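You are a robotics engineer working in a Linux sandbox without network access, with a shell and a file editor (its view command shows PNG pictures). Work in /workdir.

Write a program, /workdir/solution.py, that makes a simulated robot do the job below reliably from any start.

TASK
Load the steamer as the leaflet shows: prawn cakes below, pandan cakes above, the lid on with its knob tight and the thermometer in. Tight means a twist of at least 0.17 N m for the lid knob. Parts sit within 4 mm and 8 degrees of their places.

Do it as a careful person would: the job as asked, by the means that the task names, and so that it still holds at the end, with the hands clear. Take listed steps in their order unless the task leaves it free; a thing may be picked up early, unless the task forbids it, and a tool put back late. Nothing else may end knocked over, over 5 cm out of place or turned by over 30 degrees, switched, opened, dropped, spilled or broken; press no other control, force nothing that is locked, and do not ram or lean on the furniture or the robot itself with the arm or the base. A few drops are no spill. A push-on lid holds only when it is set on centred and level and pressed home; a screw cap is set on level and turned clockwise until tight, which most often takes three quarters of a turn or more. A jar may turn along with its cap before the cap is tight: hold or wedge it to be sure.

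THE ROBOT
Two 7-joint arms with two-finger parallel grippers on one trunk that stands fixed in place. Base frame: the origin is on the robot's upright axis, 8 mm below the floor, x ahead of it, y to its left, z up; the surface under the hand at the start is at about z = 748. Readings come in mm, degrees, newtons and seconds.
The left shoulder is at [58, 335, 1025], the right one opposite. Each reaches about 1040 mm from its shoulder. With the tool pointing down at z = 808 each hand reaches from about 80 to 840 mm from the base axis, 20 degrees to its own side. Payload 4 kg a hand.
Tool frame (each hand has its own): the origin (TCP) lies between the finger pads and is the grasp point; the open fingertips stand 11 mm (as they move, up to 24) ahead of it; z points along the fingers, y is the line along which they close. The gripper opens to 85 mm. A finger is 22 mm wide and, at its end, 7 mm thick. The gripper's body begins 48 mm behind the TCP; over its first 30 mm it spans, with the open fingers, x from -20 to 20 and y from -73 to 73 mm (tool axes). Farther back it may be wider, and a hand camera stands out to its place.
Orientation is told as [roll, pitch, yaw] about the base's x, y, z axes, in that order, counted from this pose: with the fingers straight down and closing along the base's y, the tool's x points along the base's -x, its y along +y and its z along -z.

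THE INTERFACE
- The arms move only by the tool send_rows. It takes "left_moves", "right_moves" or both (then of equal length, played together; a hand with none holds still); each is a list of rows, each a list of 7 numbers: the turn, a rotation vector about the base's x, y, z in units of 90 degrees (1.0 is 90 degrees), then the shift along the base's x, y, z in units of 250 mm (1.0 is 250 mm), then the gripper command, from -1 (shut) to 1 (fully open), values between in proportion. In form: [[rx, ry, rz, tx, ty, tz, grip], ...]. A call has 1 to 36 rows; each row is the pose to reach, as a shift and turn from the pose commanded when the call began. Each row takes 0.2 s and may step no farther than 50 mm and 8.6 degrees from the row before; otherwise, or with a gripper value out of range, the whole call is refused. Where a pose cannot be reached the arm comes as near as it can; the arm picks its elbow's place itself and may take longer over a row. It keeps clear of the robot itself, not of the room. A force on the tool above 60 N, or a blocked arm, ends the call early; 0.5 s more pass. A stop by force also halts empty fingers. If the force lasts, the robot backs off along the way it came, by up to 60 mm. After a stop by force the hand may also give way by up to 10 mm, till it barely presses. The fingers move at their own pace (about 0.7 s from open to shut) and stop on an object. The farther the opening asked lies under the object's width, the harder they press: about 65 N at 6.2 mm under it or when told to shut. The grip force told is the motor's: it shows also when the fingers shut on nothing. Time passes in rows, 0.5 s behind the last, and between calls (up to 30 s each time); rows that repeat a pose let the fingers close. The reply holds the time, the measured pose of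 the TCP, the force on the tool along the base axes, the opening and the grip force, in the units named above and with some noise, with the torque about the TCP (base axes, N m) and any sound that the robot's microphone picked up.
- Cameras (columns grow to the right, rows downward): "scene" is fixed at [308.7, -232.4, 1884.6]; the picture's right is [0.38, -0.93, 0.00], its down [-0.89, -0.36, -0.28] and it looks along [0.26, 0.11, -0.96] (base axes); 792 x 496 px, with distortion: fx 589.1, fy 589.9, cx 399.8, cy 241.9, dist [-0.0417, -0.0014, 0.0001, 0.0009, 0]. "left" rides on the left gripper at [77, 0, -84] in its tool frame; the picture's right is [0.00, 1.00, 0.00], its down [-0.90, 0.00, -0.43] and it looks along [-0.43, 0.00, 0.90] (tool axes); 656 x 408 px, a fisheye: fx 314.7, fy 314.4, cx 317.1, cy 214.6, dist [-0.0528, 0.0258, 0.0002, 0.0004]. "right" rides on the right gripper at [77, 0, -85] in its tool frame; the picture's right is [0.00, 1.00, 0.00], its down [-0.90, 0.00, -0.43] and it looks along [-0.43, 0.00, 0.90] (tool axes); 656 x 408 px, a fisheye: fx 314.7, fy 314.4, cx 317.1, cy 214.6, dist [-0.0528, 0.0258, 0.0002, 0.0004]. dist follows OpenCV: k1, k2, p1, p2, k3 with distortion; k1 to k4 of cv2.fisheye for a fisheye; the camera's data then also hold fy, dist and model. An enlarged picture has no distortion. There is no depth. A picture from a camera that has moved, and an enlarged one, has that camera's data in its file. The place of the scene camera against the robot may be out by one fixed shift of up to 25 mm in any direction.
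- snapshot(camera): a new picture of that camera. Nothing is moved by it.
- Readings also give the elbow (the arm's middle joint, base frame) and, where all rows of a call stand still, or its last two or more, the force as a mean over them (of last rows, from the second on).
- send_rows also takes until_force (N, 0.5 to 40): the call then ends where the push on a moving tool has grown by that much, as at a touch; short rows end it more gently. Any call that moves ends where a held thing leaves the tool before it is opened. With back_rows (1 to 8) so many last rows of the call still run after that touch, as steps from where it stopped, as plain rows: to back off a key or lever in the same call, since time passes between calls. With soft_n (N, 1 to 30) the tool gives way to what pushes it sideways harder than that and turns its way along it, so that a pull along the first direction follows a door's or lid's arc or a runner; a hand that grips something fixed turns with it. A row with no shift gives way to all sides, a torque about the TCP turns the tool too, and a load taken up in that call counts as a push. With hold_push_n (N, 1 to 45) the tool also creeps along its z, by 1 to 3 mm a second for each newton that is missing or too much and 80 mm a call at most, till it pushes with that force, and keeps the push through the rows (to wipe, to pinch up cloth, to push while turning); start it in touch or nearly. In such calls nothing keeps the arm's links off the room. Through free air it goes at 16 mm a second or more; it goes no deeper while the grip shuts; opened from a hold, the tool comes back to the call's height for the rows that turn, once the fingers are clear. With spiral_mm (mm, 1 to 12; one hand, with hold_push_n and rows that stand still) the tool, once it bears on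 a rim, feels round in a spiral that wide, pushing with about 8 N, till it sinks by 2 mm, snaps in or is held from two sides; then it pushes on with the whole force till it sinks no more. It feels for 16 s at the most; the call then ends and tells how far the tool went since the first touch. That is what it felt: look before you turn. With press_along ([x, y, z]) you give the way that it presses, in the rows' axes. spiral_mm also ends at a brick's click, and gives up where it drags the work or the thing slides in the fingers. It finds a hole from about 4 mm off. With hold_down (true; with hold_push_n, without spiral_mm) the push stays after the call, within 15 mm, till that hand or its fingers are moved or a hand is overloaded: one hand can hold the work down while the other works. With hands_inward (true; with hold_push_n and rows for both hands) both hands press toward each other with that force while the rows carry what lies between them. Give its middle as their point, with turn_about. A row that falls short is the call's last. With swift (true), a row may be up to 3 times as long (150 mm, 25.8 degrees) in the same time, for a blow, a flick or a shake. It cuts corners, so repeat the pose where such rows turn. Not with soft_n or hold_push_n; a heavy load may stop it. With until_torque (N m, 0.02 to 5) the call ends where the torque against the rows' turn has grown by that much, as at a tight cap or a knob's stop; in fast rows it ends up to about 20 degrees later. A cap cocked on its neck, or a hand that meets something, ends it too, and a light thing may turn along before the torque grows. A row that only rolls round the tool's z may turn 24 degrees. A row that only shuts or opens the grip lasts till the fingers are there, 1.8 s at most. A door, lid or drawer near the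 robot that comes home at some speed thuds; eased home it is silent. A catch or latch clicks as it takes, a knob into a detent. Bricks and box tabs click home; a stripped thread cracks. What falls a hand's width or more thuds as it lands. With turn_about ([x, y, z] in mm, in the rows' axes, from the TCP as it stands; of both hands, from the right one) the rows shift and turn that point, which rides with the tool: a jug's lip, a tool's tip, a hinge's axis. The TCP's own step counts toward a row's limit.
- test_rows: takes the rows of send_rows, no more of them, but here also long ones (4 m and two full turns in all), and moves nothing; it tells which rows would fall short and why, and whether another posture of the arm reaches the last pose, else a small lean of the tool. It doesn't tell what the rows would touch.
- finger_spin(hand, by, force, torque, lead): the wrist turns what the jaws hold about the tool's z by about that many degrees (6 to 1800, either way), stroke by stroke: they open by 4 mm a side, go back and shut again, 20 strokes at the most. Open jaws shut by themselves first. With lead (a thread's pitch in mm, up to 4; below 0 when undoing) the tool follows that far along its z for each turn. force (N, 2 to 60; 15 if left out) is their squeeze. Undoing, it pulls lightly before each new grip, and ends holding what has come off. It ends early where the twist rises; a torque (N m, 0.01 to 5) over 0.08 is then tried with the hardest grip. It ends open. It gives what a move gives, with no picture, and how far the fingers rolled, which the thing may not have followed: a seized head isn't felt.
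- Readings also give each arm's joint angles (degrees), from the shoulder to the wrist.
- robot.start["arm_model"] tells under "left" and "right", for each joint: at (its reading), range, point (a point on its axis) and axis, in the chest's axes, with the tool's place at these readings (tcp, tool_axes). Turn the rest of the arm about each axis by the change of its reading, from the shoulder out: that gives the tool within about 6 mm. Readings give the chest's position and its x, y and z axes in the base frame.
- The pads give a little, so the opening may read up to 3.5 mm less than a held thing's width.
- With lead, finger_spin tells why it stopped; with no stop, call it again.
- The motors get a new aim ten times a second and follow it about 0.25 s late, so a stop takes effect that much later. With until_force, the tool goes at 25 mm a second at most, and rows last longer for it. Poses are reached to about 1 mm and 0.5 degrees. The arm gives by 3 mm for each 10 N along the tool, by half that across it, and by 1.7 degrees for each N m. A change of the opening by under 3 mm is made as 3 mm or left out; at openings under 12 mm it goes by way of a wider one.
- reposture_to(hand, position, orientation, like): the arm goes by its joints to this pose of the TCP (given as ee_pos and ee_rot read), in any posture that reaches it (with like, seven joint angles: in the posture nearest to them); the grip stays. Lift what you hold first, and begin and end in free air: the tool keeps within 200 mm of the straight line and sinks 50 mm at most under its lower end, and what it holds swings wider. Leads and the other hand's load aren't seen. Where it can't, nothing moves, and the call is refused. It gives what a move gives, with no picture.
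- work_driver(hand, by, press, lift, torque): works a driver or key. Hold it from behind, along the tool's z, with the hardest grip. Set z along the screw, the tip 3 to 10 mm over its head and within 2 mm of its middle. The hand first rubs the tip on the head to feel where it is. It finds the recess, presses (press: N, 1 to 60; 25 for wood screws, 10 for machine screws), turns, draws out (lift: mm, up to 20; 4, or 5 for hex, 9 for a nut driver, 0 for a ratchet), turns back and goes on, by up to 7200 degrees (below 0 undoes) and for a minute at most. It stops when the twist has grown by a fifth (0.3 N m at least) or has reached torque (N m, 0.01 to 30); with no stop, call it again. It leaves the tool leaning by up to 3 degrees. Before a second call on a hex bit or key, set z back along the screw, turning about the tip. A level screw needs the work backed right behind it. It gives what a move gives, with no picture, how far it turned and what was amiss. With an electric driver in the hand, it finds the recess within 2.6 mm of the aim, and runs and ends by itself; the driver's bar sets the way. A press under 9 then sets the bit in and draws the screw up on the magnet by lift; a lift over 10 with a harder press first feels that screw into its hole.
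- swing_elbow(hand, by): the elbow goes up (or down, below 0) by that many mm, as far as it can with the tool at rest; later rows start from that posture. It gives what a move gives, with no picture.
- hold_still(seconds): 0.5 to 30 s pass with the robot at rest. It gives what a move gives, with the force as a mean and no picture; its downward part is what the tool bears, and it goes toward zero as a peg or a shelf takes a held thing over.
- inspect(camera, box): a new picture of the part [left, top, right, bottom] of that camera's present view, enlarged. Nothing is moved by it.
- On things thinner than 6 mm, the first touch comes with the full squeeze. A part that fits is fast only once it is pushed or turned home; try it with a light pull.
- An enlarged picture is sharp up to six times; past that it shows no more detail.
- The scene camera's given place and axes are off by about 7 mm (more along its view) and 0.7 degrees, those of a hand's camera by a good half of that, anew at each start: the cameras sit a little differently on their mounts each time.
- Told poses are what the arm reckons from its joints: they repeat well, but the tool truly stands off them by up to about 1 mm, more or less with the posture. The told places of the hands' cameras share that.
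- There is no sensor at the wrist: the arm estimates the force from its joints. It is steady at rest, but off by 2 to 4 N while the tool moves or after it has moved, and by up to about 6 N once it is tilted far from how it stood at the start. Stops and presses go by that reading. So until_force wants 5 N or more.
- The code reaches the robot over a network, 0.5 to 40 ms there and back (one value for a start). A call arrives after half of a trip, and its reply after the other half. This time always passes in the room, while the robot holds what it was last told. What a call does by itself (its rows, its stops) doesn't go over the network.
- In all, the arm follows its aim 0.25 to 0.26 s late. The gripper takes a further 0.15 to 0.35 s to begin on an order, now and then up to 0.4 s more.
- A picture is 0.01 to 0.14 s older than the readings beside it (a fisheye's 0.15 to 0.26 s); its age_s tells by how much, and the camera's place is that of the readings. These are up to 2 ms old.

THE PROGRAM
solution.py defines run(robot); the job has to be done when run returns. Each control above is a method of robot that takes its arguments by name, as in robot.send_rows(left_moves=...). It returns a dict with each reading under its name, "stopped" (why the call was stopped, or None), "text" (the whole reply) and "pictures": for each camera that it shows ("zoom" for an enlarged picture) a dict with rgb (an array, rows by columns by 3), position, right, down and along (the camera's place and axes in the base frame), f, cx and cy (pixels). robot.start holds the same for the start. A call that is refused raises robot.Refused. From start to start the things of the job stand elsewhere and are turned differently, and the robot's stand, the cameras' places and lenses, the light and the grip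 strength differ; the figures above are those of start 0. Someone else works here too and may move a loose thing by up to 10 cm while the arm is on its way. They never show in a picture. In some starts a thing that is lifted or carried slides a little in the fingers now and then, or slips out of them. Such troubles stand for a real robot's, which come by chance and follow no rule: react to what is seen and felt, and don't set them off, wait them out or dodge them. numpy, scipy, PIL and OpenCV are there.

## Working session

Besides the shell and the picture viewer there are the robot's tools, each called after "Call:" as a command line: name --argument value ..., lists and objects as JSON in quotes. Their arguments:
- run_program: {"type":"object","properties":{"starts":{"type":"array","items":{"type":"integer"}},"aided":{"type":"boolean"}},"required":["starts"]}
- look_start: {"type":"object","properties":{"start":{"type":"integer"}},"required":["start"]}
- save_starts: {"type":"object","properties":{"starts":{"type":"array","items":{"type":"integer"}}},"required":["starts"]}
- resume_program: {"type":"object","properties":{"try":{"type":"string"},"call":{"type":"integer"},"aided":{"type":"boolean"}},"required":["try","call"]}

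Start 0 reads:
time_s: 0.0
left_ee_pos: [489.2, 236.2, 1055.4]
left_ee_rot: [-0.1, 0.0, 0.0]
left_contact_force: [0.0, 0.0, 0.0]
left_moment: [0.0, 0.0, 0.0]
left_opening: 85.1
left_gripper_force: 0.0
left_joint angles: [-19.0, 24.7, -47.9, 81.8, 18.2, 81.5, 151.1]
left_elbow: [219.8, 392.9, 1408.9]
right_ee_pos: [508.8, -191.7, 1031.6]
right_ee_rot: [0.0, 0.0, 0.0]
right_contact_force: [0.0, 0.0, 0.0]
right_moment: [0.0, 0.0, 0.0]
right_opening: 85.1
right_gripper_force: 0.0
right_joint angles: [-8.6, 28.4, -41.8, 79.2, 18.8, 79.4, 146.8]
right_elbow: [253.1, -366.0, 1396.9]
chest position: [0.1, -0.0, 1024.8]
chest axes: [[1.0, 0.0, 0.0], [0.0, 1.0, 0.0], [0.0, 0.0, 1.0]]
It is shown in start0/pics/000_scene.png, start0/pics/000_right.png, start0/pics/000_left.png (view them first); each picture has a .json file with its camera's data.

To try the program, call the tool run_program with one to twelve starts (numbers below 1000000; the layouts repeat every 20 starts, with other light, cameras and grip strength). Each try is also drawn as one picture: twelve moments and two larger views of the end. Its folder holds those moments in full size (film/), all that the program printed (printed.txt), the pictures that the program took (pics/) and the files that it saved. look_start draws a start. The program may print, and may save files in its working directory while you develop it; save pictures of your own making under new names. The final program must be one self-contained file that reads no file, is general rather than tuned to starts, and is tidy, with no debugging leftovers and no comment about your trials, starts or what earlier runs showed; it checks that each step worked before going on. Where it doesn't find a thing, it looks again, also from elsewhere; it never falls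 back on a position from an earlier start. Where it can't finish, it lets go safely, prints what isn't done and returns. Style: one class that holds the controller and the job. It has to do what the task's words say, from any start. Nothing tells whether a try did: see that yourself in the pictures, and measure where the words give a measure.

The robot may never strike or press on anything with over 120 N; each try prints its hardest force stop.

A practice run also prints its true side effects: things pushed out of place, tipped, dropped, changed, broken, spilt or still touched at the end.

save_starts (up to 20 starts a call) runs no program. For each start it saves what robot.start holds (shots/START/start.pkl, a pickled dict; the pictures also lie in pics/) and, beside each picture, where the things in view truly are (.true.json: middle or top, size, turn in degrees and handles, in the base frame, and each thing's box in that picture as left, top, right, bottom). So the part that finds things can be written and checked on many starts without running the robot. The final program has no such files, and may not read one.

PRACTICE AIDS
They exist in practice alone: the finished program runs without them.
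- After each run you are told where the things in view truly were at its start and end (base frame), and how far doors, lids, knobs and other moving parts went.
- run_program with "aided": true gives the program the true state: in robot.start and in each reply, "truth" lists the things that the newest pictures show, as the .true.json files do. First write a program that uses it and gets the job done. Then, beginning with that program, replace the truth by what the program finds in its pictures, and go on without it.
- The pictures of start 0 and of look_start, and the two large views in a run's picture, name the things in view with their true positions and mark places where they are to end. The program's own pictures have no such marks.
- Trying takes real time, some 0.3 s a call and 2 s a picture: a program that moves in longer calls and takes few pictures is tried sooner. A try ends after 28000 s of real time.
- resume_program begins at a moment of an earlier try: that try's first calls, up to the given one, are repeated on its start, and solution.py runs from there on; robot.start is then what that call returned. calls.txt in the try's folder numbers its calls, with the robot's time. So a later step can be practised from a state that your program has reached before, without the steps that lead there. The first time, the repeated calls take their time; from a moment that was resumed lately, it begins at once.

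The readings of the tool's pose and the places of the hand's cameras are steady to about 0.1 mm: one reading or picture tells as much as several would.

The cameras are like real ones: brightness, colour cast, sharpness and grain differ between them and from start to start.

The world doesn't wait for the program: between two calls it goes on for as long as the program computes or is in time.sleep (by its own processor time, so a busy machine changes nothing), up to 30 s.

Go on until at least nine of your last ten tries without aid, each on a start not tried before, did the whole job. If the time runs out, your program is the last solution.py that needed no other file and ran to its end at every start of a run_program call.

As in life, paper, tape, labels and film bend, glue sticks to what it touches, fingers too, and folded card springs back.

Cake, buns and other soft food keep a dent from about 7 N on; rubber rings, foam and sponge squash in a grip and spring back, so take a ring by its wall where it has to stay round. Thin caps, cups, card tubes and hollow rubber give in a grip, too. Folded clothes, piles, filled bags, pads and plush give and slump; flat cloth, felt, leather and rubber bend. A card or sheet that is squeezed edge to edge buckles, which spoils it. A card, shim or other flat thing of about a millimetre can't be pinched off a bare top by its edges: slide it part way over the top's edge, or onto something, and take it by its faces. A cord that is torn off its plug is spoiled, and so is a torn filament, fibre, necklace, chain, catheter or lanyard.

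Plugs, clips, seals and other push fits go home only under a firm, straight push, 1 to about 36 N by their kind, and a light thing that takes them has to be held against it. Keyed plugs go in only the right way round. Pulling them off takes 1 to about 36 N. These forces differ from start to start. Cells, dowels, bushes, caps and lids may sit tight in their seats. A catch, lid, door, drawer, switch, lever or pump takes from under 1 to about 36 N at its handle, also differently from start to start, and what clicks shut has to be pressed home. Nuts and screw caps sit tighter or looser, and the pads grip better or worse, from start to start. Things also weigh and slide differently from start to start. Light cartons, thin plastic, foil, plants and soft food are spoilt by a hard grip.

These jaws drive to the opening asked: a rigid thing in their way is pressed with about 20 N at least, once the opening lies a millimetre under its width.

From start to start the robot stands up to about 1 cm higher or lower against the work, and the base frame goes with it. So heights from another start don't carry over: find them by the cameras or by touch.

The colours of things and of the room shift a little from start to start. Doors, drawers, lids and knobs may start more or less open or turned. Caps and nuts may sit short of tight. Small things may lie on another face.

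View /workdir/start0/pics/000_scene.png

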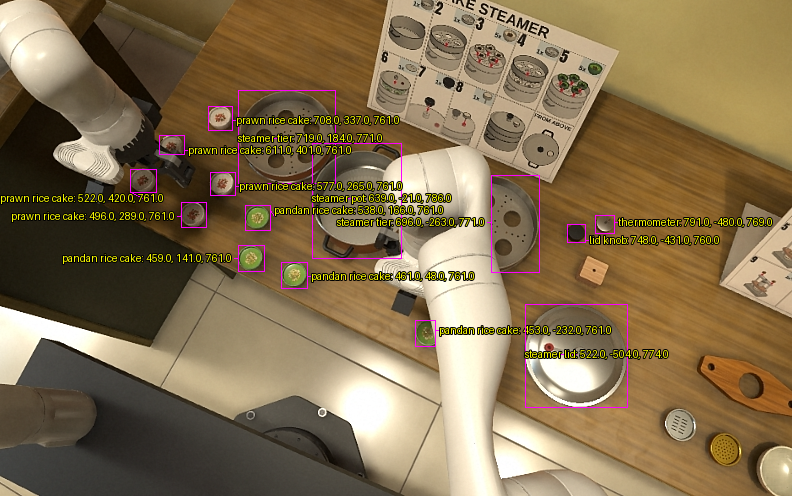

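View /workdir/start0/pics/000_right.png

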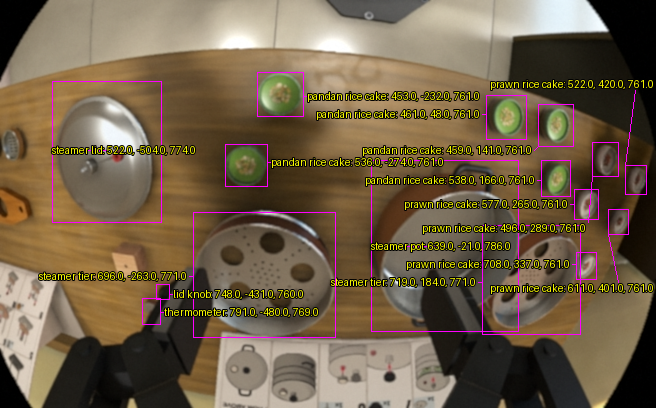

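View /workdir/start0/pics/000_left.png

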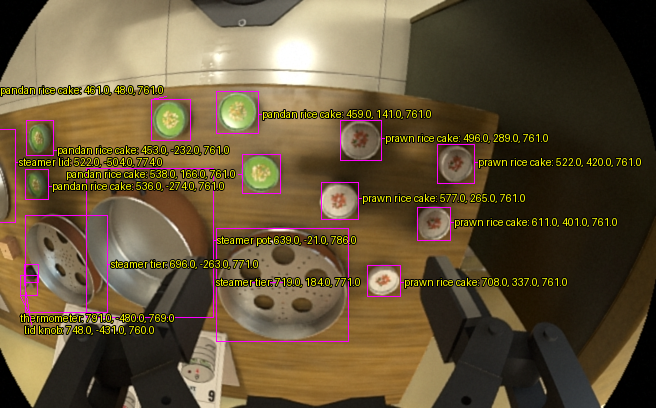

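```bash
cd /workdir; ls -laR . | head -50; cat start0/pics/*.json; nproc; free -g; python3 -c "import cv2, scipy, numpy; print(cv2.__version__, scipy.__version__, numpy.__version__)"; pip list 2>/dev/null
```

```text
.:
total 16
drwxr-xr-x  4 agent agent 4096 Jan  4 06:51 .
drwxr-xr-x 22 root  root  4096 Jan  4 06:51 ..
drwxr-xr-x  2 agent agent 4096 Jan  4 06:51 pics
drwxr-xr-x  3 agent agent 4096 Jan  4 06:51 start0

./pics:
total 8
drwxr-xr-x 2 agent agent 4096 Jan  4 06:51 .
drwxr-xr-x 4 agent agent 4096 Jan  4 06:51 ..

./start0:
total 12
drwxr-xr-x 3 agent agent 4096 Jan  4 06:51 .
drwxr-xr-x 4 agent agent 4096 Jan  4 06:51 ..
drwxr-xr-x 2 agent agent 4096 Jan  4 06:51 pics

./start0/pics:
total 1324
drwxr-xr-x 2 agent agent   4096 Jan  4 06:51 .
drwxr-xr-x 3 agent agent   4096 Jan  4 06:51 ..
-rw-r--r-- 1 agent agent    255 Jan  1  1970 000_left.json
-rw-r--r-- 1 agent agent 368267 Jan  1  1970 000_left.png
-rw-r--r-- 1 agent agent    270 Jan  1  1970 000_right.json
-rw-r--r-- 1 agent agent 356274 Jan  1  1970 000_right.png
-rw-r--r-- 1 agent agent    275 Jan  1  1970 000_scene.json
-rw-r--r-- 1 agent agent 606616 Jan  1  1970 000_scene.png
{"position": [412.5, 236.4, 1139.6], "right": [0.0, 1.0, 0.0], "down": [0.902, -0.0, 0.4317], "along": [0.4317, 0.0, -0.902], "f": 314.7, "cx": 317.1, "cy": 214.6, "fy": 314.4, "dist": [-0.0528, 0.0258, 0.0002, 0.0004], "model": "fisheye", "age_s": 0.197}{"position": [431.5, -192.6, 1115.7], "right": [0.0001, 1.0, 0.0012], "down": [0.9024, -0.0005, 0.4309], "along": [0.4309, 0.0011, -0.9024], "f": 314.7, "cx": 317.1, "cy": 214.6, "fy": 314.4, "dist": [-0.0528, 0.0258, 0.0002, 0.0004], "model": "fisheye", "age_s": 0.177}{"position": [308.7, -232.4, 1884.6], "right": [0.3791, -0.9254, 0.0], "down": [-0.8874, -0.3635, -0.2834], "along":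 [0.2623, 0.1074, -0.959], "f": 589.1, "cx": 399.8, "cy": 241.9, "fy": 589.9, "dist": [-0.0417, -0.0014, 0.0001, 0.0009, 0], "model": "radial", "age_s": 0.043}2
               total        used        free      shared  buff/cache   available
Mem:               3           0           3           0           0           3
Swap:              0           0           0
4.12.0 1.16.1 2.3.5
```

Call:
save_starts --starts '[0,1,2,3,4,5,6,7,8,9,10,11,12,13,14,15,16,17,18,19]'

```text
shots/0: start.pkl, pics/000_scene.true.json, pics/000_right.true.json, pics/000_left.true.json
shots/1: start.pkl, pics/000_scene.true.json, pics/000_right.true.json, pics/000_left.true.json
shots/2: start.pkl, pics/000_scene.true.json, pics/000_right.true.json, pics/000_left.true.json
shots/3: start.pkl, pics/000_scene.true.json, pics/000_right.true.json, pics/000_left.true.json
shots/4: start.pkl, pics/000_scene.true.json, pics/000_right.true.json, pics/000_left.true.json
shots/5: start.pkl, pics/000_scene.true.json, pics/000_right.true.json, pics/000_left.true.json
shots/6: start.pkl, pics/000_scene.true.json, pics/000_right.true.json, pics/000_left.true.json
shots/7: start.pkl, pics/000_scene.true.json, pics/000_right.true.json, pics/000_left.true.json
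shots/8: start.pkl, pics/000_scene.true.json, pics/000_right.true.json, pics/000_left.true.json
shots/9: start.pkl, pics/000_scene.true.json, pics/000_right.true.json, pics/000_left.true.json
shots/10: start.pkl, pics/000_scene.true.json, pics/000_right.true.json, pics/000_left.true.json
shots/11: start.pkl, pics/000_scene.true.json, pics/000_right.true.json, pics/000_left.true.json
shots/12: start.pkl, pics/000_scene.true.json, pics/000_right.true.json, pics/000_left.true.json
shots/13: start.pkl, pics/000_scene.true.json, pics/000_right.true.json, pics/000_left.true.json
shots/14: start.pkl, pics/000_scene.true.json, pics/000_right.true.json, pics/000_left.true.json
shots/15: start.pkl, pics/000_scene.true.json, pics/000_right.true.json, pics/000_left.true.json
shots/16: start.pkl, pics/000_scene.true.json, pics/000_right.true.json, pics/000_left.true.json
shots/17: start.pkl, pics/000_scene.true.json, pics/000_right.true.json, pics/000_left.true.json
shots/18: start.pkl, pics/000_scene.true.json, pics/000_right.true.json, pics/000_left.true.json
shots/19: start.pkl, pics/000_scene.true.json, pics/000_right.true.json, pics/000_left.true.json
```

Call:
look_start --start 1

```text
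time_s: 0.0
left_ee_pos: [442.6, 123.7, 1088.7]
left_ee_rot: [0.0, 0.0, -0.1]
left_contact_force: [0.0, 0.0, 0.0]
left_moment: [0.0, 0.0, 0.0]
left_opening: 85.3
left_gripper_force: 0.1
left_joint angles: [8.7, 19.2, -28.4, 77.8, 9.0, 85.3, 143.5]
left_elbow: [195.0, 315.1, 1422.9]
right_ee_pos: [458.5, -292.3, 1046.9]
right_ee_rot: [0.0, 0.0, -0.1]
right_contact_force: [0.0, 0.0, 0.0]
right_moment: [0.0, 0.0, 0.0]
right_opening: 85.3
right_gripper_force: 0.0
right_joint angles: [-43.7, 35.9, -84.3, 89.7, 35.7, 86.9, 138.4]
right_elbow: [226.8, -505.1, 1370.0]
chest position: [0.0, 0.1, 1024.7]
chest axes: [[1.0, -0.0003, 0.0], [0.0003, 1.0, 0.0], [0.0, 0.0, 1.0]]
pictures: runs/002_start1/pics/000_scene.png, runs/002_start1/pics/000_right.png, runs/002_start1/pics/000_left.png
```

```bash
cd /workdir; cat shots/0/pics/000_scene.true.json | python3 -c "
import json,sys
d=json.load(sys.stdin)
for k in (d if isinstance(d,list) else d.items()): print(k)"; python3 -c "
import pickle
d=pickle.load(open('shots/0/start.pkl','rb'))
for k,v in d.items():
    if k=='pictures':
        for c,p in v.items(): print(c,{a:(b if a!='rgb' else b.shape) for a,b in p.items()})
    else: print(k,v)
"; ls shots/0/pics
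python3 -c "
from PIL import Image
for g in range(0,20,4):
    M=Image.new('RGB',(792*2,496*2))
    for i in range(4):
        M.paste(Image.open(f'shots/{g+i}/pics/000_scene.png'),(792*(i%2),496*(i//2)))
    M.save(f'pics/m{g}.png')
"
```

```text
('time_s', 0.0)
('things', [{'name': 'steamer pot', 'centre': [639.0, -21.0, 786.0], 'size': [193.0, 251.0, 76.0], 'yaw': -94.0, 'tilt': 0, 'foot_top_z': [748.0, 824.0], 'box': [312, 143, 401, 258]}, {'name': 'steamer tier', 'centre': [719.0, 184.0, 771.0], 'size': [193.0, 193.0, 46.0], 'yaw': -94.0, 'tilt': 0, 'foot_top_z': [748.0, 794.0], 'box': [238, 90, 335, 183]}, {'name': 'prawn rice cake', 'centre': [496.0, 289.0, 761.0], 'size': [48.0, 48.0, 26.0], 'yaw': -134.0, 'tilt': 0, 'foot_top_z': [748.0, 774.0], 'box': [181, 202, 206, 227]}, {'name': 'prawn rice cake', 'centre': [708.0, 337.0, 761.0], 'size': [48.0, 48.0, 26.0], 'yaw': -176.0, 'tilt': 0, 'foot_top_z': [748.0, 774.0], 'box': [208, 106, 232, 130]}, {'name': 'prawn rice cake', 'centre': [522.0, 420.0, 761.0], 'size': [48.0, 48.0, 26.0], 'yaw': -156.0, 'tilt': 0, 'foot_top_z': [748.0, 774.0], 'box': [130, 169, 156, 192]}, {'name': 'prawn rice cake', 'centre': [577.0, 265.0, 761.0], 'size': [48.0, 48.0, 26.0], 'yaw': -107.0, 'tilt': 0, 'foot_top_z': [748.0, 774.0], 'box': [210, 172, 235, 195]}, {'name': 'prawn rice cake', 'centre': [611.0, 401.0, 761.0], 'size': [48.0, 48.0, 26.0], 'yaw': 155.0, 'tilt': 0, 'foot_top_z': [748.0, 774.0], 'box': [159, 135, 184, 154]}, {'name': 'steamer tier', 'centre': [696.0, -263.0, 771.0], 'size': [193.0, 193.0, 46.0], 'yaw': -105.0, 'tilt': 0, 'foot_top_z': [748.0, 794.0], 'box': [491, 175, 539, 272]}, {'name': 'pandan rice cake', 'centre': [461.0, 48.0, 761.0], 'size': [48.0, 48.0, 26.0], 'yaw': 47.0, 'tilt': 0, 'foot_top_z': [748.0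, 774.0], 'box': [281, 262, 307, 288]}, {'name': 'pandan rice cake', 'centre': [538.0, 166.0, 761.0], 'size': [48.0, 48.0, 26.0], 'yaw': -63.0, 'tilt': 0, 'foot_top_z': [748.0, 774.0], 'box': [245, 205, 270, 230]}, {'name': 'pandan rice cake', 'centre': [459.0, 141.0, 761.0], 'size': [48.0, 48.0, 26.0], 'yaw': 2.0, 'tilt': 0, 'foot_top_z': [748.0, 774.0], 'box': [238, 245, 264, 271]}, {'name': 'pandan rice cake', 'centre': [453.0, -232.0, 761.0], 'size': [48.0, 48.0, 26.0], 'yaw': -107.0, 'tilt': 0, 'foot_top_z': [748.0, 774.0], 'box': [415, 320, 435, 346]}, {'name': 'pandan rice cake', 'centre': [536.0, -274.0, 761.0], 'size': [48.0, 48.0, 26.0], 'yaw': 101.0, 'tilt': 0, 'foot_top_z': [748.0, 774.0]}, {'name': 'steamer lid', 'centre': [522.0, -504.0, 774.0], 'size': [192.0, 192.0, 52.0], 'yaw': 101.0, 'tilt': 0, 'foot_top_z': [748.0, 800.0], 'box': [525, 304, 627, 407]}, {'name': 'thermometer', 'centre': [791.0, -480.0, 769.0], 'size': [34.0, 34.0, 42.0], 'yaw': -79.0, 'tilt': 180, 'foot_top_z': [748.0, 790.0], 'box': [595, 215, 614, 233]}, {'name': 'lid knob', 'centre': [748.0, -431.0, 760.0], 'size': [35.0, 35.0, 24.0], 'yaw': 15.0, 'tilt': 0, 'foot_top_z': [748.0, 772.0], 'box': [567, 224, 585, 242]}])
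stopped None
text time_s: 0.0
left_ee_pos: [489.2, 236.2, 1055.4]
left_ee_rot: [-0.1, 0.0, 0.0]
left_contact_force: [0.0, 0.0, 0.0]
left_moment: [0.0, 0.0, 0.0]
left_opening: 85.1
left_gripper_force: 0.0
left_joint angles: [-19.0, 24.7, -47.9, 81.8, 18.2, 81.5, 151.1]
left_elbow: [219.8, 392.9, 1408.9]
right_ee_pos: [508.8, -191.7, 1031.6]
right_ee_rot: [0.0, 0.0, 0.0]
right_contact_force: [0.0, 0.0, 0.0]
right_moment: [0.0, 0.0, 0.0]
right_opening: 85.1
right_gripper_force: 0.0
right_joint angles: [-8.6, 28.4, -41.8, 79.2, 18.8, 79.4, 146.8]
right_elbow: [253.1, -366.0, 1396.9]
chest position: [0.1, -0.0, 1024.8]
chest axes: [[1.0, 0.0, 0.0], [0.0, 1.0, 0.0], [0.0, 0.0, 1.0]]
time_s 0.0
left_ee_pos [489.2, 236.2, 1055.4]
left_ee_rot [-0.1, 0.0, 0.0]
left_contact_force [0.0, 0.0, 0.0]
left_moment [0.0, 0.0, 0.0]
left_opening 85.1
left_gripper_force 0.0
left_joint angles [-19.0, 24.7, -47.9, 81.8, 18.2, 81.5, 151.1]
left_elbow [219.8, 392.9, 1408.9]
right_ee_pos [508.8, -191.7, 1031.6]
right_ee_rot [0.0, 0.0, 0.0]
right_contact_force [0.0, 0.0, 0.0]
right_moment [0.0, 0.0, 0.0]
right_opening 85.1
right_gripper_force 0.0
right_joint angles [-8.6, 28.4, -41.8, 79.2, 18.8, 79.4, 146.8]
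right_elbow [253.1, -366.0, 1396.9]
chest position [0.1, -0.0, 1024.8]
chest axes [[1.0, 0.0, 0.0], [0.0, 1.0, 0.0], [0.0, 0.0, 1.0]]
scene {'position': array([ 308.7, -232.4, 1884.6]), 'right': array([ 0.3791, -0.9254,  0.    ]), 'down': array([-0.8874, -0.3635, -0.2834]), 'along': array([ 0.2623,  0.1074, -0.959 ]), 'f': 589.1, 'cx': 399.8, 'cy': 241.9, 'fy': 589.9, 'dist': array([-0.0417, -0.0014,  0.0001,  0.0009,  0.    ]), 'model': 'radial', 'age_s': 0.043, 'rgb': (496, 792, 3)}
right {'position': array([ 431.5, -192.6, 1115.7]), 'right': array([1.0e-04, 1.0e+00, 1.2e-03]), 'down': array([ 9.024e-01, -5.000e-04,  4.309e-01]), 'along': array([ 0.4309,  0.0011, -0.9024]), 'f': 314.7, 'cx': 317.1, 'cy': 214.6, 'fy': 314.4, 'dist': array([-0.0528,  0.0258,  0.0002,  0.0004]), 'model': 'fisheye', 'age_s': 0.177, 'rgb': (408, 656, 3)}
left {'position': array([ 412.5,  236.4, 1139.6]), 'right': array([0., 1., 0.]), 'down': array([ 0.902 , -0.    ,  0.4317]), 'along': array([ 0.4317,  0.    , -0.902 ]), 'f': 314.7, 'cx': 317.1, 'cy': 214.6, 'fy': 314.4, 'dist': array([-0.0528,  0.0258,  0.0002,  0.0004]), 'model': 'fisheye', 'age_s': 0.197, 'rgb': (408, 656, 3)}
arm_model {'left': {'at': [-19.02, 24.7, -47.93, 81.75, 18.24, 81.49, 151.09], 'range': [[-175.0, 175.0], [-126.0, 126.0], [-175.0, 175.0], [2.0, 145.0], [-175.0, 175.0], [-117.0, 117.0], [-175.0, 175.0]], 'point': [[60.0, 330.0, -128.4], [58.3, 335.1, 0.0], [139.3, 369.7, 191.1], [219.7, 392.9, 384.3], [397.5, 287.7, 355.6], [489.1, 236.9, 340.1], [489.1, 236.5, 172.6]], 'axis': [[0.0, 0.0, -1.0], [-0.3258, 0.9454, 0.0], [0.395, 0.1361, 0.9085], [0.4193, 0.8532, -0.3101], [0.8656, -0.4787, -0.1468], [0.4839, 0.8751, -0.0005], [0.0008, -0.001, -1.0]], 'slides': [False, False, False, False, False, False, False], 'tcp':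 [489.2, 236.4, 30.6], 'tool_axes': [[-1.0, 0.0005, -0.0008], [0.0005, 1.0, -0.001], [0.0008, -0.001, -1.0]]}, 'right': {'at': [-8.63, 28.41, -41.84, 79.2, 18.82, 79.45, 146.79], 'range': [[-175.0, 175.0], [-126.0, 126.0], [-175.0, 175.0], [2.0, 145.0], [-175.0, 175.0], [-117.0, 117.0], [-175.0, 175.0]], 'point': [[60.0, -330.0, -128.4], [59.2, -335.3, 0.0], [157.2, -356.6, 185.0], [253.2, -366.4, 372.1], [421.7, -249.0, 335.9], [508.7, -191.9, 316.5], [508.6, -191.7, 149.1]], 'axis': [[0.0, 0.0, 1.0], [0.15, 0.9887, 0.0], [-0.4703, 0.0713, -0.8796], [-0.4684, 0.8246, 0.3173], [-0.8228, -0.5379, 0.1833], [-0.5471, 0.837, 0.0002], [0.0002, -0.0001, 1.0]], 'slides': [False, False, False, False, False, False, False], 'tcp': [508.6, -191.7, 7.0], 'tool_axes': [[-1.0, 0.0008, 0.0002], [0.0008, 1.0, 0.0001], [-0.0002, 0.0001, -1.0]]}}
000_left.json
000_left.png
000_left.true.json
000_right.json
000_right.png
000_right.true.json
000_scene.json
000_scene.png
000_scene.true.json
```

View /workdir/pics/m0.png

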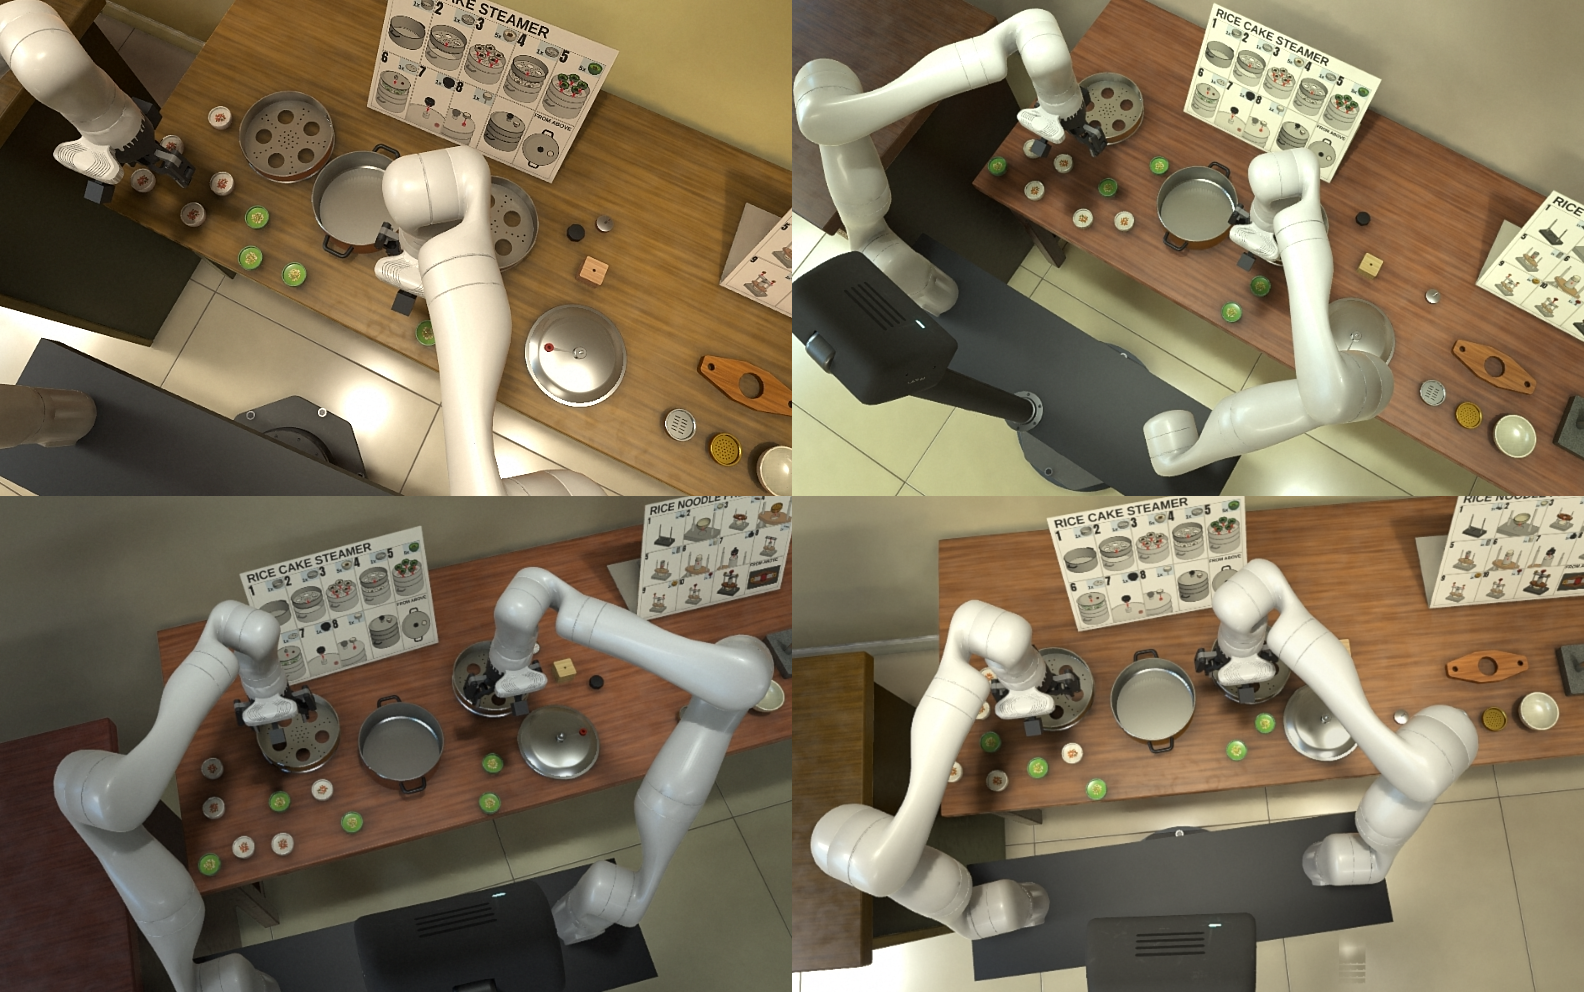

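```bash
cd /workdir; python3 -c "
import json
for s in range(20):
    T={}
    for c in ['scene','left','right']:
        for t in json.load(open(f'shots/{s}/pics/000_{c}.true.json'))['things']:
            T[(t['name'],tuple(t['centre']))]=t
    print('---',s,len(T))
    o={}
    for t in T.values():
        n=t['name']
        if 'cake' in n: o.setdefault(n,[]).append('%d,%d'%tuple(t['centre'][:2]))
        else: o.setdefault(n,[]).append('%d,%d'%tuple(t['centre'][:2])+' s%s y%d t%d z%d'%('x'.join('%d'%x for x in t['size']),t['yaw'],t['tilt'],t['foot_top_z'][0]))
    print(' | '.join(k.replace('steamer ','').replace(' rice cake','')+': '+'; '.join(v) for k,v in o.items()))
"
```

```text
--- 0 16
pot: 639,-21 s193x251x76 y-94 t0 z748 | tier: 719,184 s193x193x46 y-94 t0 z748; 696,-263 s193x193x46 y-105 t0 z748 | prawn: 496,289; 708,337; 522,420; 577,265; 611,401 | pandan: 461,48; 538,166; 459,141; 453,-232; 536,-274 | lid: 522,-504 s192x192x52 y101 t0 z748 | thermometer: 791,-480 s34x34x42 y-79 t180 z748 | lid knob: 748,-431 s35x35x24 y15 t0 z748
--- 1 16
pot: 549,-92 s193x251x76 y-89 t0 z735 | tier: 674,254 s193x193x46 y50 t0 z735; 625,-300 s193x193x46 y-90 t0 z735 | prawn: 484,353; 392,282; 490,262; 392,137; 437,47 | pandan: 606,52; 491,129; 399,402; 463,-315; 375,-288 | lid: 468,-559 s192x192x52 y179 t0 z735 | thermometer: 652,-676 s34x34x42 y143 t180 z735 | lid knob: 741,-448 s35x35x24 y-52 t0 z735
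--- 2 16
pot: 514,-71 s193x251x76 y-88 t0 z732 | tier: 611,151 s193x193x46 y-92 t0 z732; 644,-328 s193x193x46 y-88 t0 z732 | prawn: 368,314; 459,124; 356,230; 473,367; 569,360 | pandan: 369,74; 453,222; 347,391; 432,-267; 343,-233 | lid: 455,-437 s192x192x52 y-88 t0 z732 | thermometer: 724,-459 s34x34x42 y102 t62 z711 | lid knob: 580,-576 s35x35x24 y25 t0 z732
--- 3 16
pot: 469,-3 s193x251x76 y-87 t0 z737 | tier: 538,226 s193x193x46 y-90 t0 z737; 538,-240 s193x193x46 y-92 t0 z737 | prawn: 514,403; 380,198; 376,477; 341,374; 589,377 | pandan: 432,383; 291,151; 357,279; 336,-176; 389,-251 | lid: 380,-391 s192x192x52 y-92 t0 z737 | thermometer: 365,-572 s34x34x42 y39 t180 z737 | lid knob: 713,-335 s35x35x24 y-74 t0 z737
--- 4 16
pot: 565,-29 s193x251x76 y-85 t0 z736 | tier: 619,203 s193x193x46 y-89 t0 z736; 626,-254 s193x193x46 y-87 t0 z736 | prawn: 545,348; 389,277; 431,384; 462,304; 662,376 | pandan: 392,143; 379,11; 460,223; 384,-138; 405,-233 | lid: 485,-501 s192x192x52 y176 t0 z736 | thermometer: 496,-205 s34x34x42 y-65 t180 z736 | lid knob: 643,-396 s35x35x24 y-69 t0 z737
--- 5 16
pot: 575,46 s193x251x76 y-88 t0 z737 | tier: 714,267 s193x193x46 y-86 t0 z737; 697,-199 s193x193x46 y-83 t0 z737 | prawn: 410,471; 514,414; 616,522; 551,326; 588,427 | pandan: 543,209; 525,512; 448,314; 395,-107; 517,-121 | lid: 520,-346 s192x192x52 y-86 t0 z737 | thermometer: 475,-214 s34x34x42 y-115 t90 z729 | lid knob: 894,-292 s35x35x24 y56 t0 z737
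--- 6 16
pot: 515,9 s193x251x76 y-90 t0 z745 | tier: 621,226 s193x193x46 y-88 t0 z745; 561,-233 s193x193x46 y-90 t0 z745 | prawn: 374,446; 383,305; 464,408; 479,329; 586,380 | pandan: 570,466; 359,170; 467,198; 692,55; 391,-259 | lid: 436,-511 s192x192x52 y-167 t0 z745 | thermometer: 692,-412 s34x34x42 y-12 t90 z738 | lid knob: 392,-187 s35x35x24 y75 t0 z745
--- 7 16
pot: 551,-3 s193x251x76 y-94 t0 z744 | tier: 703,250 s193x193x46 y-104 t0 z744; 666,-235 s193x193x46 y-96 t0 z744 | prawn: 451,358; 464,465; 548,364; 560,436; 768,409 | pandan: 440,251; 486,147; 519,274; 471,-148; 495,-251 | lid: 473,-402 s192x192x52 y-97 t0 z744 | thermometer: 687,-421 s34x34x42 y-177 t180 z744 | lid knob: 808,-356 s35x35x24 y64 t0 z744
--- 8 16
pot: 526,-107 s193x251x76 y-92 t0 z740 | tier: 650,151 s193x193x46 y-107 t0 z740; 605,-335 s193x193x46 y-92 t0 z740 | prawn: 409,288; 389,50; 469,217; 551,364; 385,219 | pandan: 470,58; 398,360; 485,128; 346,-148; 461,-279 | lid: 455,-579 s192x192x52 y-103 t0 z740 | thermometer: 624,-499 s34x34x42 y150 t90 z735 | lid knob: 372,-373 s35x35x24 y-36 t0 z740
--- 9 16
pot: 606,-67 s193x251x76 y-85 t0 z739 | tier: 644,190 s193x193x46 y-85 t0 z739; 692,-309 s193x193x46 y-86 t0 z739 | prawn: 456,391; 433,246; 384,350; 628,433; 536,321 | pandan: 447,170; 442,93; 645,353; 451,-305; 547,-276 | lid: 520,-466 s192x192x52 y-84 t0 z739 | thermometer: 862,-385 s34x34x42 y-23 t90 z731 | lid knob: 779,-549 s35x35x24 y17 t0 z739
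--- 10 16
pot: 433,2 s193x251x76 y96 t0 z730 | tier: 581,265 s193x193x46 y-86 t0 z730; 592,-206 s193x193x46 y-80 t0 z730 | prawn: 389,381; 326,296; 379,149; 436,313; 316,447 | pandan: 476,461; 324,215; 409,223; 366,-152; 431,-258 | lid: 463,-508 s192x192x52 y180 t0 z730 | thermometer: 767,-341 s34x34x42 y-43 t90 z723 | lid knob: 715,-496 s35x35x24 y-126 t0 z730
--- 11 16
pot: 498,5 s193x251x76 y-92 t0 z742 | tier: 597,260 s193x193x46 y-93 t0 z742; 591,-220 s193x193x46 y-85 t0 z742 | prawn: 446,255; 676,423; 424,452; 346,196; 328,471 | pandan: 400,360; 423,166; 542,456; 352,-154; 410,-282 | lid: 409,-453 s192x192x52 y10 t0 z742 | thermometer: 778,-275 s34x34x42 y-53 t180 z742 | lid knob: 566,-490 s35x35x24 y-61 t0 z742
--- 12 16
pot: 584,-51 s193x251x76 y-93 t0 z736 | tier: 703,163 s193x193x46 y-7 t0 z736; 689,-273 s193x193x46 y-90 t0 z736 | prawn: 454,101; 442,418; 536,400; 715,331; 466,312 | pandan: 555,276; 390,-32; 538,188; 476,-198; 510,-282 | lid: 488,-477 s192x192x52 y-92 t0 z736 | thermometer: 799,-486 s34x34x42 y-133 t90 z732 | lid knob: 634,-410 s35x35x24 y-153 t0 z736
--- 13 16
pot: 540,28 s193x251x76 y-94 t0 z744 | tier: 573,263 s193x193x46 y-84 t0 z744; 616,-196 s193x193x46 y-86 t0 z744 | prawn: 596,505; 596,415; 449,498; 355,463; 462,420 | pandan: 359,263; 355,183; 373,361; 449,-135; 469,-212 | lid: 492,-401 s192x192x52 y-77 t0 z744 | thermometer: 834,-376 s34x34x42 y-62 t62 z724 | lid knob: 675,-326 s35x35x24 y-27 t0 z744
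--- 14 16
pot: 575,102 s193x251x76 y-84 t0 z731 | tier: 619,325 s193x193x46 y92 t0 z731; 645,-107 s193x193x46 y-85 t0 z731 | prawn: 368,564; 373,384; 587,483; 455,404; 474,524 | pandan: 448,257; 358,175; 471,332; 453,-81; 421,-175 | lid: 506,-341 s192x192x52 y12 t0 z731 | thermometer: 503,-186 s34x34x42 y153 t62 z713 | lid knob: 801,-309 s35x35x24 y111 t0 z731
--- 15 16
pot: 573,-40 s193x251x76 y-85 t0 z734 | tier: 665,233 s193x193x46 y-88 t0 z734; 673,-256 s193x193x46 y-88 t0 z734 | prawn: 432,111; 397,307; 430,388; 664,419; 584,384 | pandan: 518,208; 508,287; 509,123; 519,-192; 444,-230 | lid: 547,-467 s192x192x52 y-92 t0 z734 | thermometer: 872,-392 s34x34x42 y-64 t62 z716 | lid knob: 773,-410 s35x35x24 y-102 t0 z734
--- 16 16
pot: 596,47 s193x251x76 y-82 t0 z732 | tier: 658,269 s193x193x46 y-87 t0 z732; 696,-186 s193x193x46 y-85 t0 z732 | prawn: 420,224; 398,418; 489,360; 568,479; 780,441 | pandan: 488,447; 405,115; 496,226; 527,-115; 488,-217 | lid: 530,-445 s192x192x52 y-79 t0 z732 | thermometer: 844,-365 s34x34x42 y177 t62 z711 | lid knob: 764,-483 s35x35x24 y66 t0 z732
--- 17 16
pot: 563,-46 s193x251x76 y-86 t0 z736 | tier: 581,193 s193x193x46 y-86 t0 z736; 659,-269 s193x193x46 y-87 t0 z736 | prawn: 367,431; 507,418; 613,439; 735,374; 529,339 | pandan: 425,197; 405,99; 429,280; 435,-199; 516,-305 | lid: 490,-453 s192x192x52 y-85 t0 z736 | thermometer: 669,-547 s34x34x42 y73 t90 z728 | lid knob: 753,-395 s35x35x24 y101 t0 z736
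--- 18 16
pot: 456,-116 s193x251x76 y-96 t0 z745 | tier: 541,96 s193x193x46 y-94 t0 z745; 532,-363 s193x193x46 y-91 t0 z745 | prawn: 351,253; 366,79; 460,279; 281,-94; 362,339 | pandan: 698,199; 384,164; 288,143; 275,-174; 294,-271 | lid: 354,-462 s192x192x52 y-91 t0 z745 | thermometer: 486,-644 s34x34x42 y-61 t62 z725 | lid knob: 647,-515 s35x35x24 y-149 t0 z745
--- 19 16
pot: 528,-111 s193x251x76 y-90 t0 z737 | tier: 668,105 s193x193x46 y-89 t0 z737; 634,-334 s193x193x46 y-93 t0 z737 | prawn: 425,300; 410,178; 500,335; 679,323; 518,247 | pandan: 431,377; 484,41; 485,153; 495,-278; 397,-342 | lid: 484,-491 s192x192x52 y-95 t0 z737 | thermometer: 599,-664 s34x34x42 y-95 t62 z716 | lid knob: 716,-503 s35x35x24 y128 t0 z737
```

View /workdir/pics/m4.png

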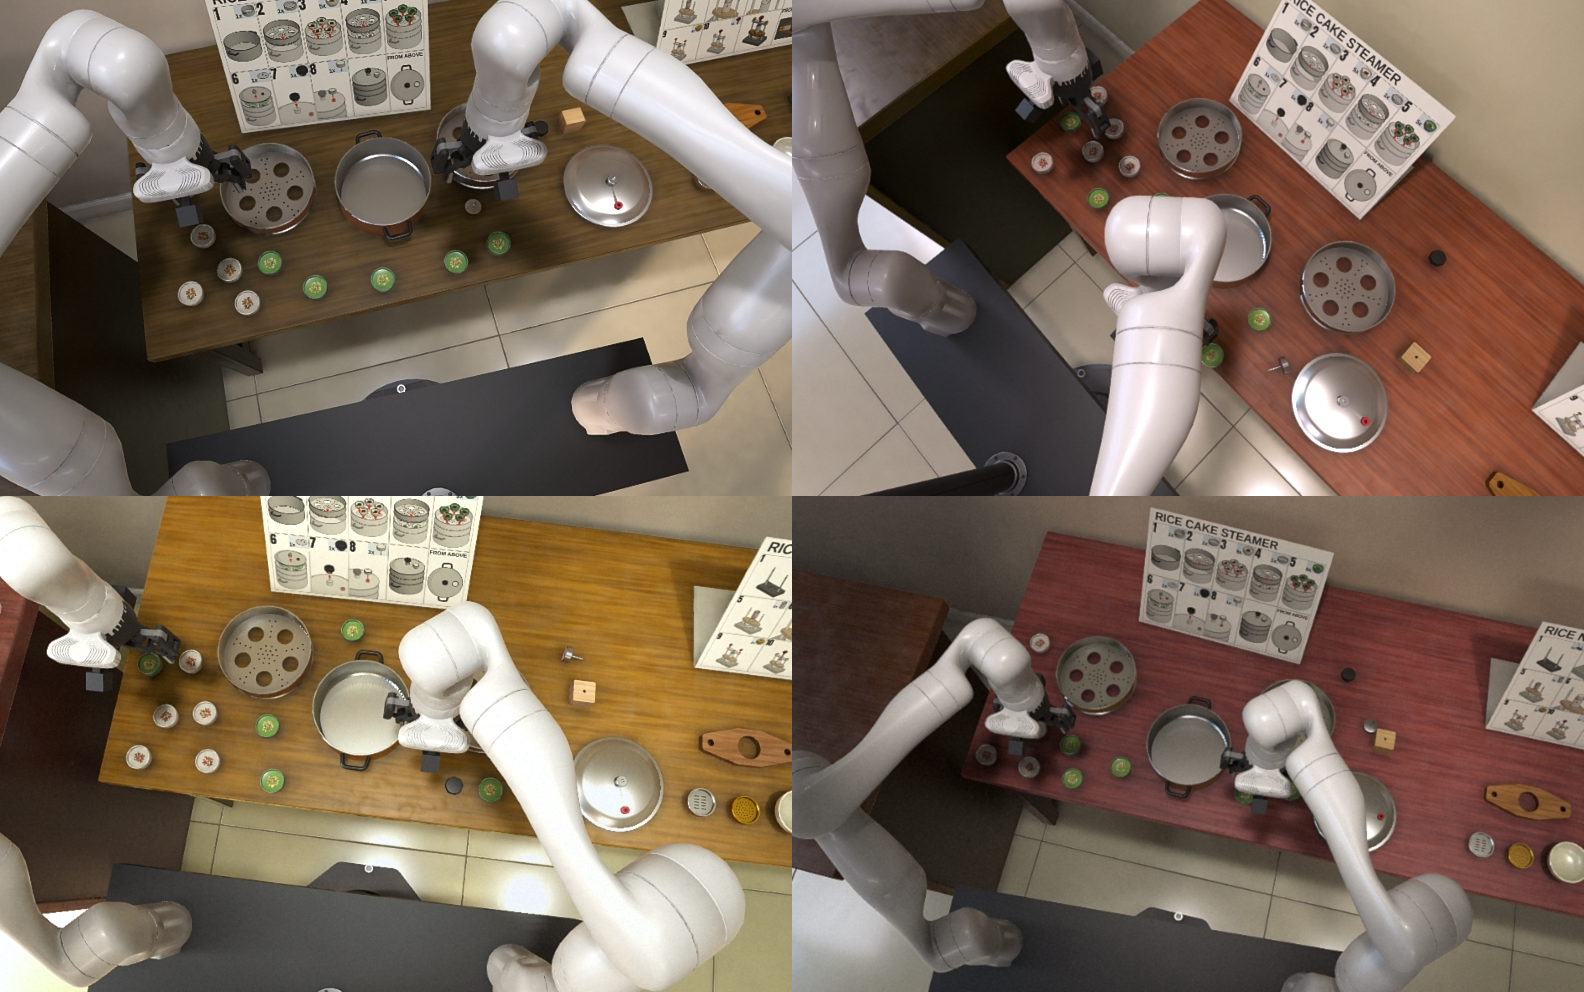

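```bash
cd /workdir; cat > solution.py <<'EOF'
import numpy as np
from PIL import Image
def run(robot):
    def sv(r,n,c='zoom'):
        Image.fromarray(r['pictures'][c]['rgb']).save(n+'.png')
        print(n,{k:v for k,v in r['pictures'][c].items() if k!='rgb'}, r['pictures'][c]['rgb'].shape)
    n=12
    r=robot.send_rows(left_moves=[[0,0,0,-0.6*(i+1)/n,0.9*(i+1)/n,0,1] for i in range(n)],right_moves=[[0,0,0,-1.0*(i+1)/n,-1.5*(i+1)/n,0,1] for i in range(n)])
    print(r['text']); print(r.keys(), r['pictures'].keys()); print(r.get('truth'))
    r=robot.snapshot(camera='scene'); sv(r,'scene','scene')
    print(r['text']); print(r.keys())
    for n,b in dict(leaf=[360,0,625,190],leafa=[365,0,500,90],leafb=[490,20,625,120],leafc=[360,55,490,150],leafd=[470,90,580,190],tier=[230,85,345,190],pot=[300,135,420,265],lid=[520,300,635,410],small=[555,205,625,290],cake=[200,165,280,235]).items():
        r=robot.inspect(camera='scene',box=b); sv(r,n)
    print(r['text'])
EOF
```

```text
(no output)
```

Call:
run_program --starts '[0]' --aided true

```text
start 0: the program ran to its end; ended at 6 s after 12 calls; force stops 0; side effects: none; picture: runs/003_start0/film.png
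truly, at the start (base frame, mm): steamer pot middle [639.0, -21.0, 786.0], turned -94.0 degrees; steamer tier middle [719.0, 184.0, 771.0], turned -94.0 degrees; prawn rice cake middle [496.0, 289.0, 761.0], turned -134.0 degrees; prawn rice cake middle [708.0, 337.0, 761.0], turned -176.0 degrees; prawn rice cake middle [522.0, 420.0, 761.0], turned -156.0 degrees; prawn rice cake middle [577.0, 265.0, 761.0], turned -107.0 degrees; prawn rice cake middle [611.0, 401.0, 761.0], turned 155.0 degrees; steamer tier middle [696.0, -263.0, 771.0], turned -105.0 degrees; pandan rice cake middle [461.0, 48.0, 761.0], turned 47.0 degrees; pandan rice cake middle [538.0, 166.0, 761.0], turned -63.0 degrees; pandan rice cake middle [459.0, 141.0, 761.0], turned 2.0 degrees; pandan rice cake middle [453.0, -232.0, 761.0], turned -107.0 degrees; pandan rice cake middle [536.0, -274.0, 761.0], turned 101.0 degrees; steamer lid middle [522.0, -504.0, 774.0], turned 101.0 degrees; thermometer middle [791.0, -480.0, 769.0], turned -79.0 degrees; lid knob middle [748.0, -431.0, 760.0], turned 15.0 degrees
truly, at the end (base frame, mm): steamer pot middle [639.0, -21.0, 786.0], turned -94.0 degrees; steamer tier middle [719.0, 184.0, 771.0], turned -94.0 degrees; prawn rice cake middle [496.0, 289.0, 761.0], turned -134.0 degrees; prawn rice cake middle [708.0, 337.0, 761.0], turned -176.0 degrees; prawn rice cake middle [522.0, 420.0, 761.0], turned -156.0 degrees; prawn rice cake middle [577.0, 265.0, 761.0], turned -107.0 degrees; prawn rice cake middle [611.0, 401.0, 761.0], turned 155.0 degrees; steamer tier middle [696.0, -263.0, 771.0], turned -105.0 degrees; pandan rice cake middle [461.0, 48.0, 761.0], turned 47.0 degrees; pandan rice cake middle [538.0, 166.0, 761.0],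 turned -63.0 degrees; pandan rice cake middle [459.0, 141.0, 761.0], turned 2.0 degrees; pandan rice cake middle [453.0, -232.0, 761.0], turned -107.0 degrees; pandan rice cake middle [536.0, -274.0, 761.0], turned 101.0 degrees; steamer lid middle [522.0, -504.0, 774.0], turned 101.0 degrees; thermometer middle [791.0, -480.0, 769.0], turned -79.0 degrees; lid knob middle [748.0, -431.0, 760.0], turned 15.0 degrees
down': array([-0.8874, -0.3635, -0.2834]), 'along': array([ 0.2623,  0.1074, -0.959 ]), 'f': 1521.0, 'cx': 153.5, 'cy': 632.0, 'age_s': 0.039} (498, 792, 3)
leafa {'position': array([ 308.7, -232.4, 1884.6]), 'right': array([ 0.3791, -0.9254,  0.    ]), 'down': array([-0.8874, -0.3635, -0.2834]), 'along': array([ 0.2623,  0.1074, -0.959 ]), 'f': 3207.1, 'cx': 216.8, 'cy': 1326.3, 'age_s': 0.097} (498, 792, 3)
leafb {'position': array([ 308.7, -232.4, 1884.6]), 'right': array([ 0.3791, -0.9254,  0.    ]), 'down': array([-0.8874, -0.3635, -0.2834]), 'along': array([ 0.2623,  0.1074, -0.959 ]), 'f': 2871.5, 'cx': -379.5, 'cy': 1093.1, 'age_s': 0.041} (498, 792, 3)
leafc {'position': array([ 308.7, -232.4, 1884.6]), 'right': array([ 0.3791, -0.9254,  0.    ]), 'down': array([-0.8874, -0.3635, -0.2834]), 'along': array([ 0.2623,  0.1074, -0.959 ]), 'f': 3065.0, 'cx': 264.5, 'cy': 976.0, 'age_s': 0.052} (498, 792, 3)
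leafd {'position': array([ 308.7, -232.4, 1884.6]), 'right': array([ 0.3791, -0.9254,  0.    ]), 'down': array([-0.8874, -0.3635, -0.2834]), 'along': array([ 0.2623,  0.1074, -0.959 ]), 'f': 2912.7, 'cx': -225.7, 'cy': 754.5, 'age_s': 0.083} (498, 792, 3)
tier {'position': array([ 308.7, -232.4, 1884.6]), 'right': array([ 0.3791, -0.9254,  0.    ]), 'down': array([-0.8874, -0.3635, -0.2834]), 'along': array([ 0.2623,  0.1074, -0.959 ]), 'f': 2770.2, 'cx': 927.2, 'cy': 742.0, 'age_s': 0.037} (498, 792, 3)
pot {'position': array([ 308.7, -232.4, 1884.6]), 'right': array([ 0.3791, -0.9254,  0.    ]), 'down': array([-0.8874, -0.3635, -0.2834]), 'along': array([ 0.2623,  0.1074, -0.959 ]), 'f': 2255.3, 'cx': 549.0, 'cy': 409.7, 'age_s': 0.078} (498, 792, 3)
lid {'position': array([ 308.7, -232.4, 1884.6]), 'right': array([ 0.3791, -0.9254,  0.    ]), 'down': array([-0.8874, -0.3635, -0.2834]), 'along': array([ 0.2623,  0.1074, -0.959 ]), 'f': 2637.2, 'cx': -404.8, 'cy': -260.4, 'age_s': 0.043} (498, 792, 3)
small {'position': array([ 308.7, -232.4, 1884.6]), 'right': array([ 0.3791, -0.9254,  0.    ]), 'down': array([-0.8874, -0.3635, -0.2834]), 'along': array([ 0.2623,  0.1074, -0.959 ]), 'f': 3436.7, 'cx': -718.1, 'cy': 216.3, 'age_s': 0.037} (498, 792, 3)
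cake {'position': array([ 308.7, -232.4, 1884.6]), 'right': array([ 0.3791, -0.9254,  0.    ]), 'down': array([-0.8874, -0.3635, -0.2834]), 'along': array([ 0.2623,  0.1074, -0.959 ]), 'f': 4170.5, 'cx': 1532.9, 'cy': 546.8, 'age_s': 0.088} (498, 792, 3)
7.08 times; it has an f, cx and cy of its own
```

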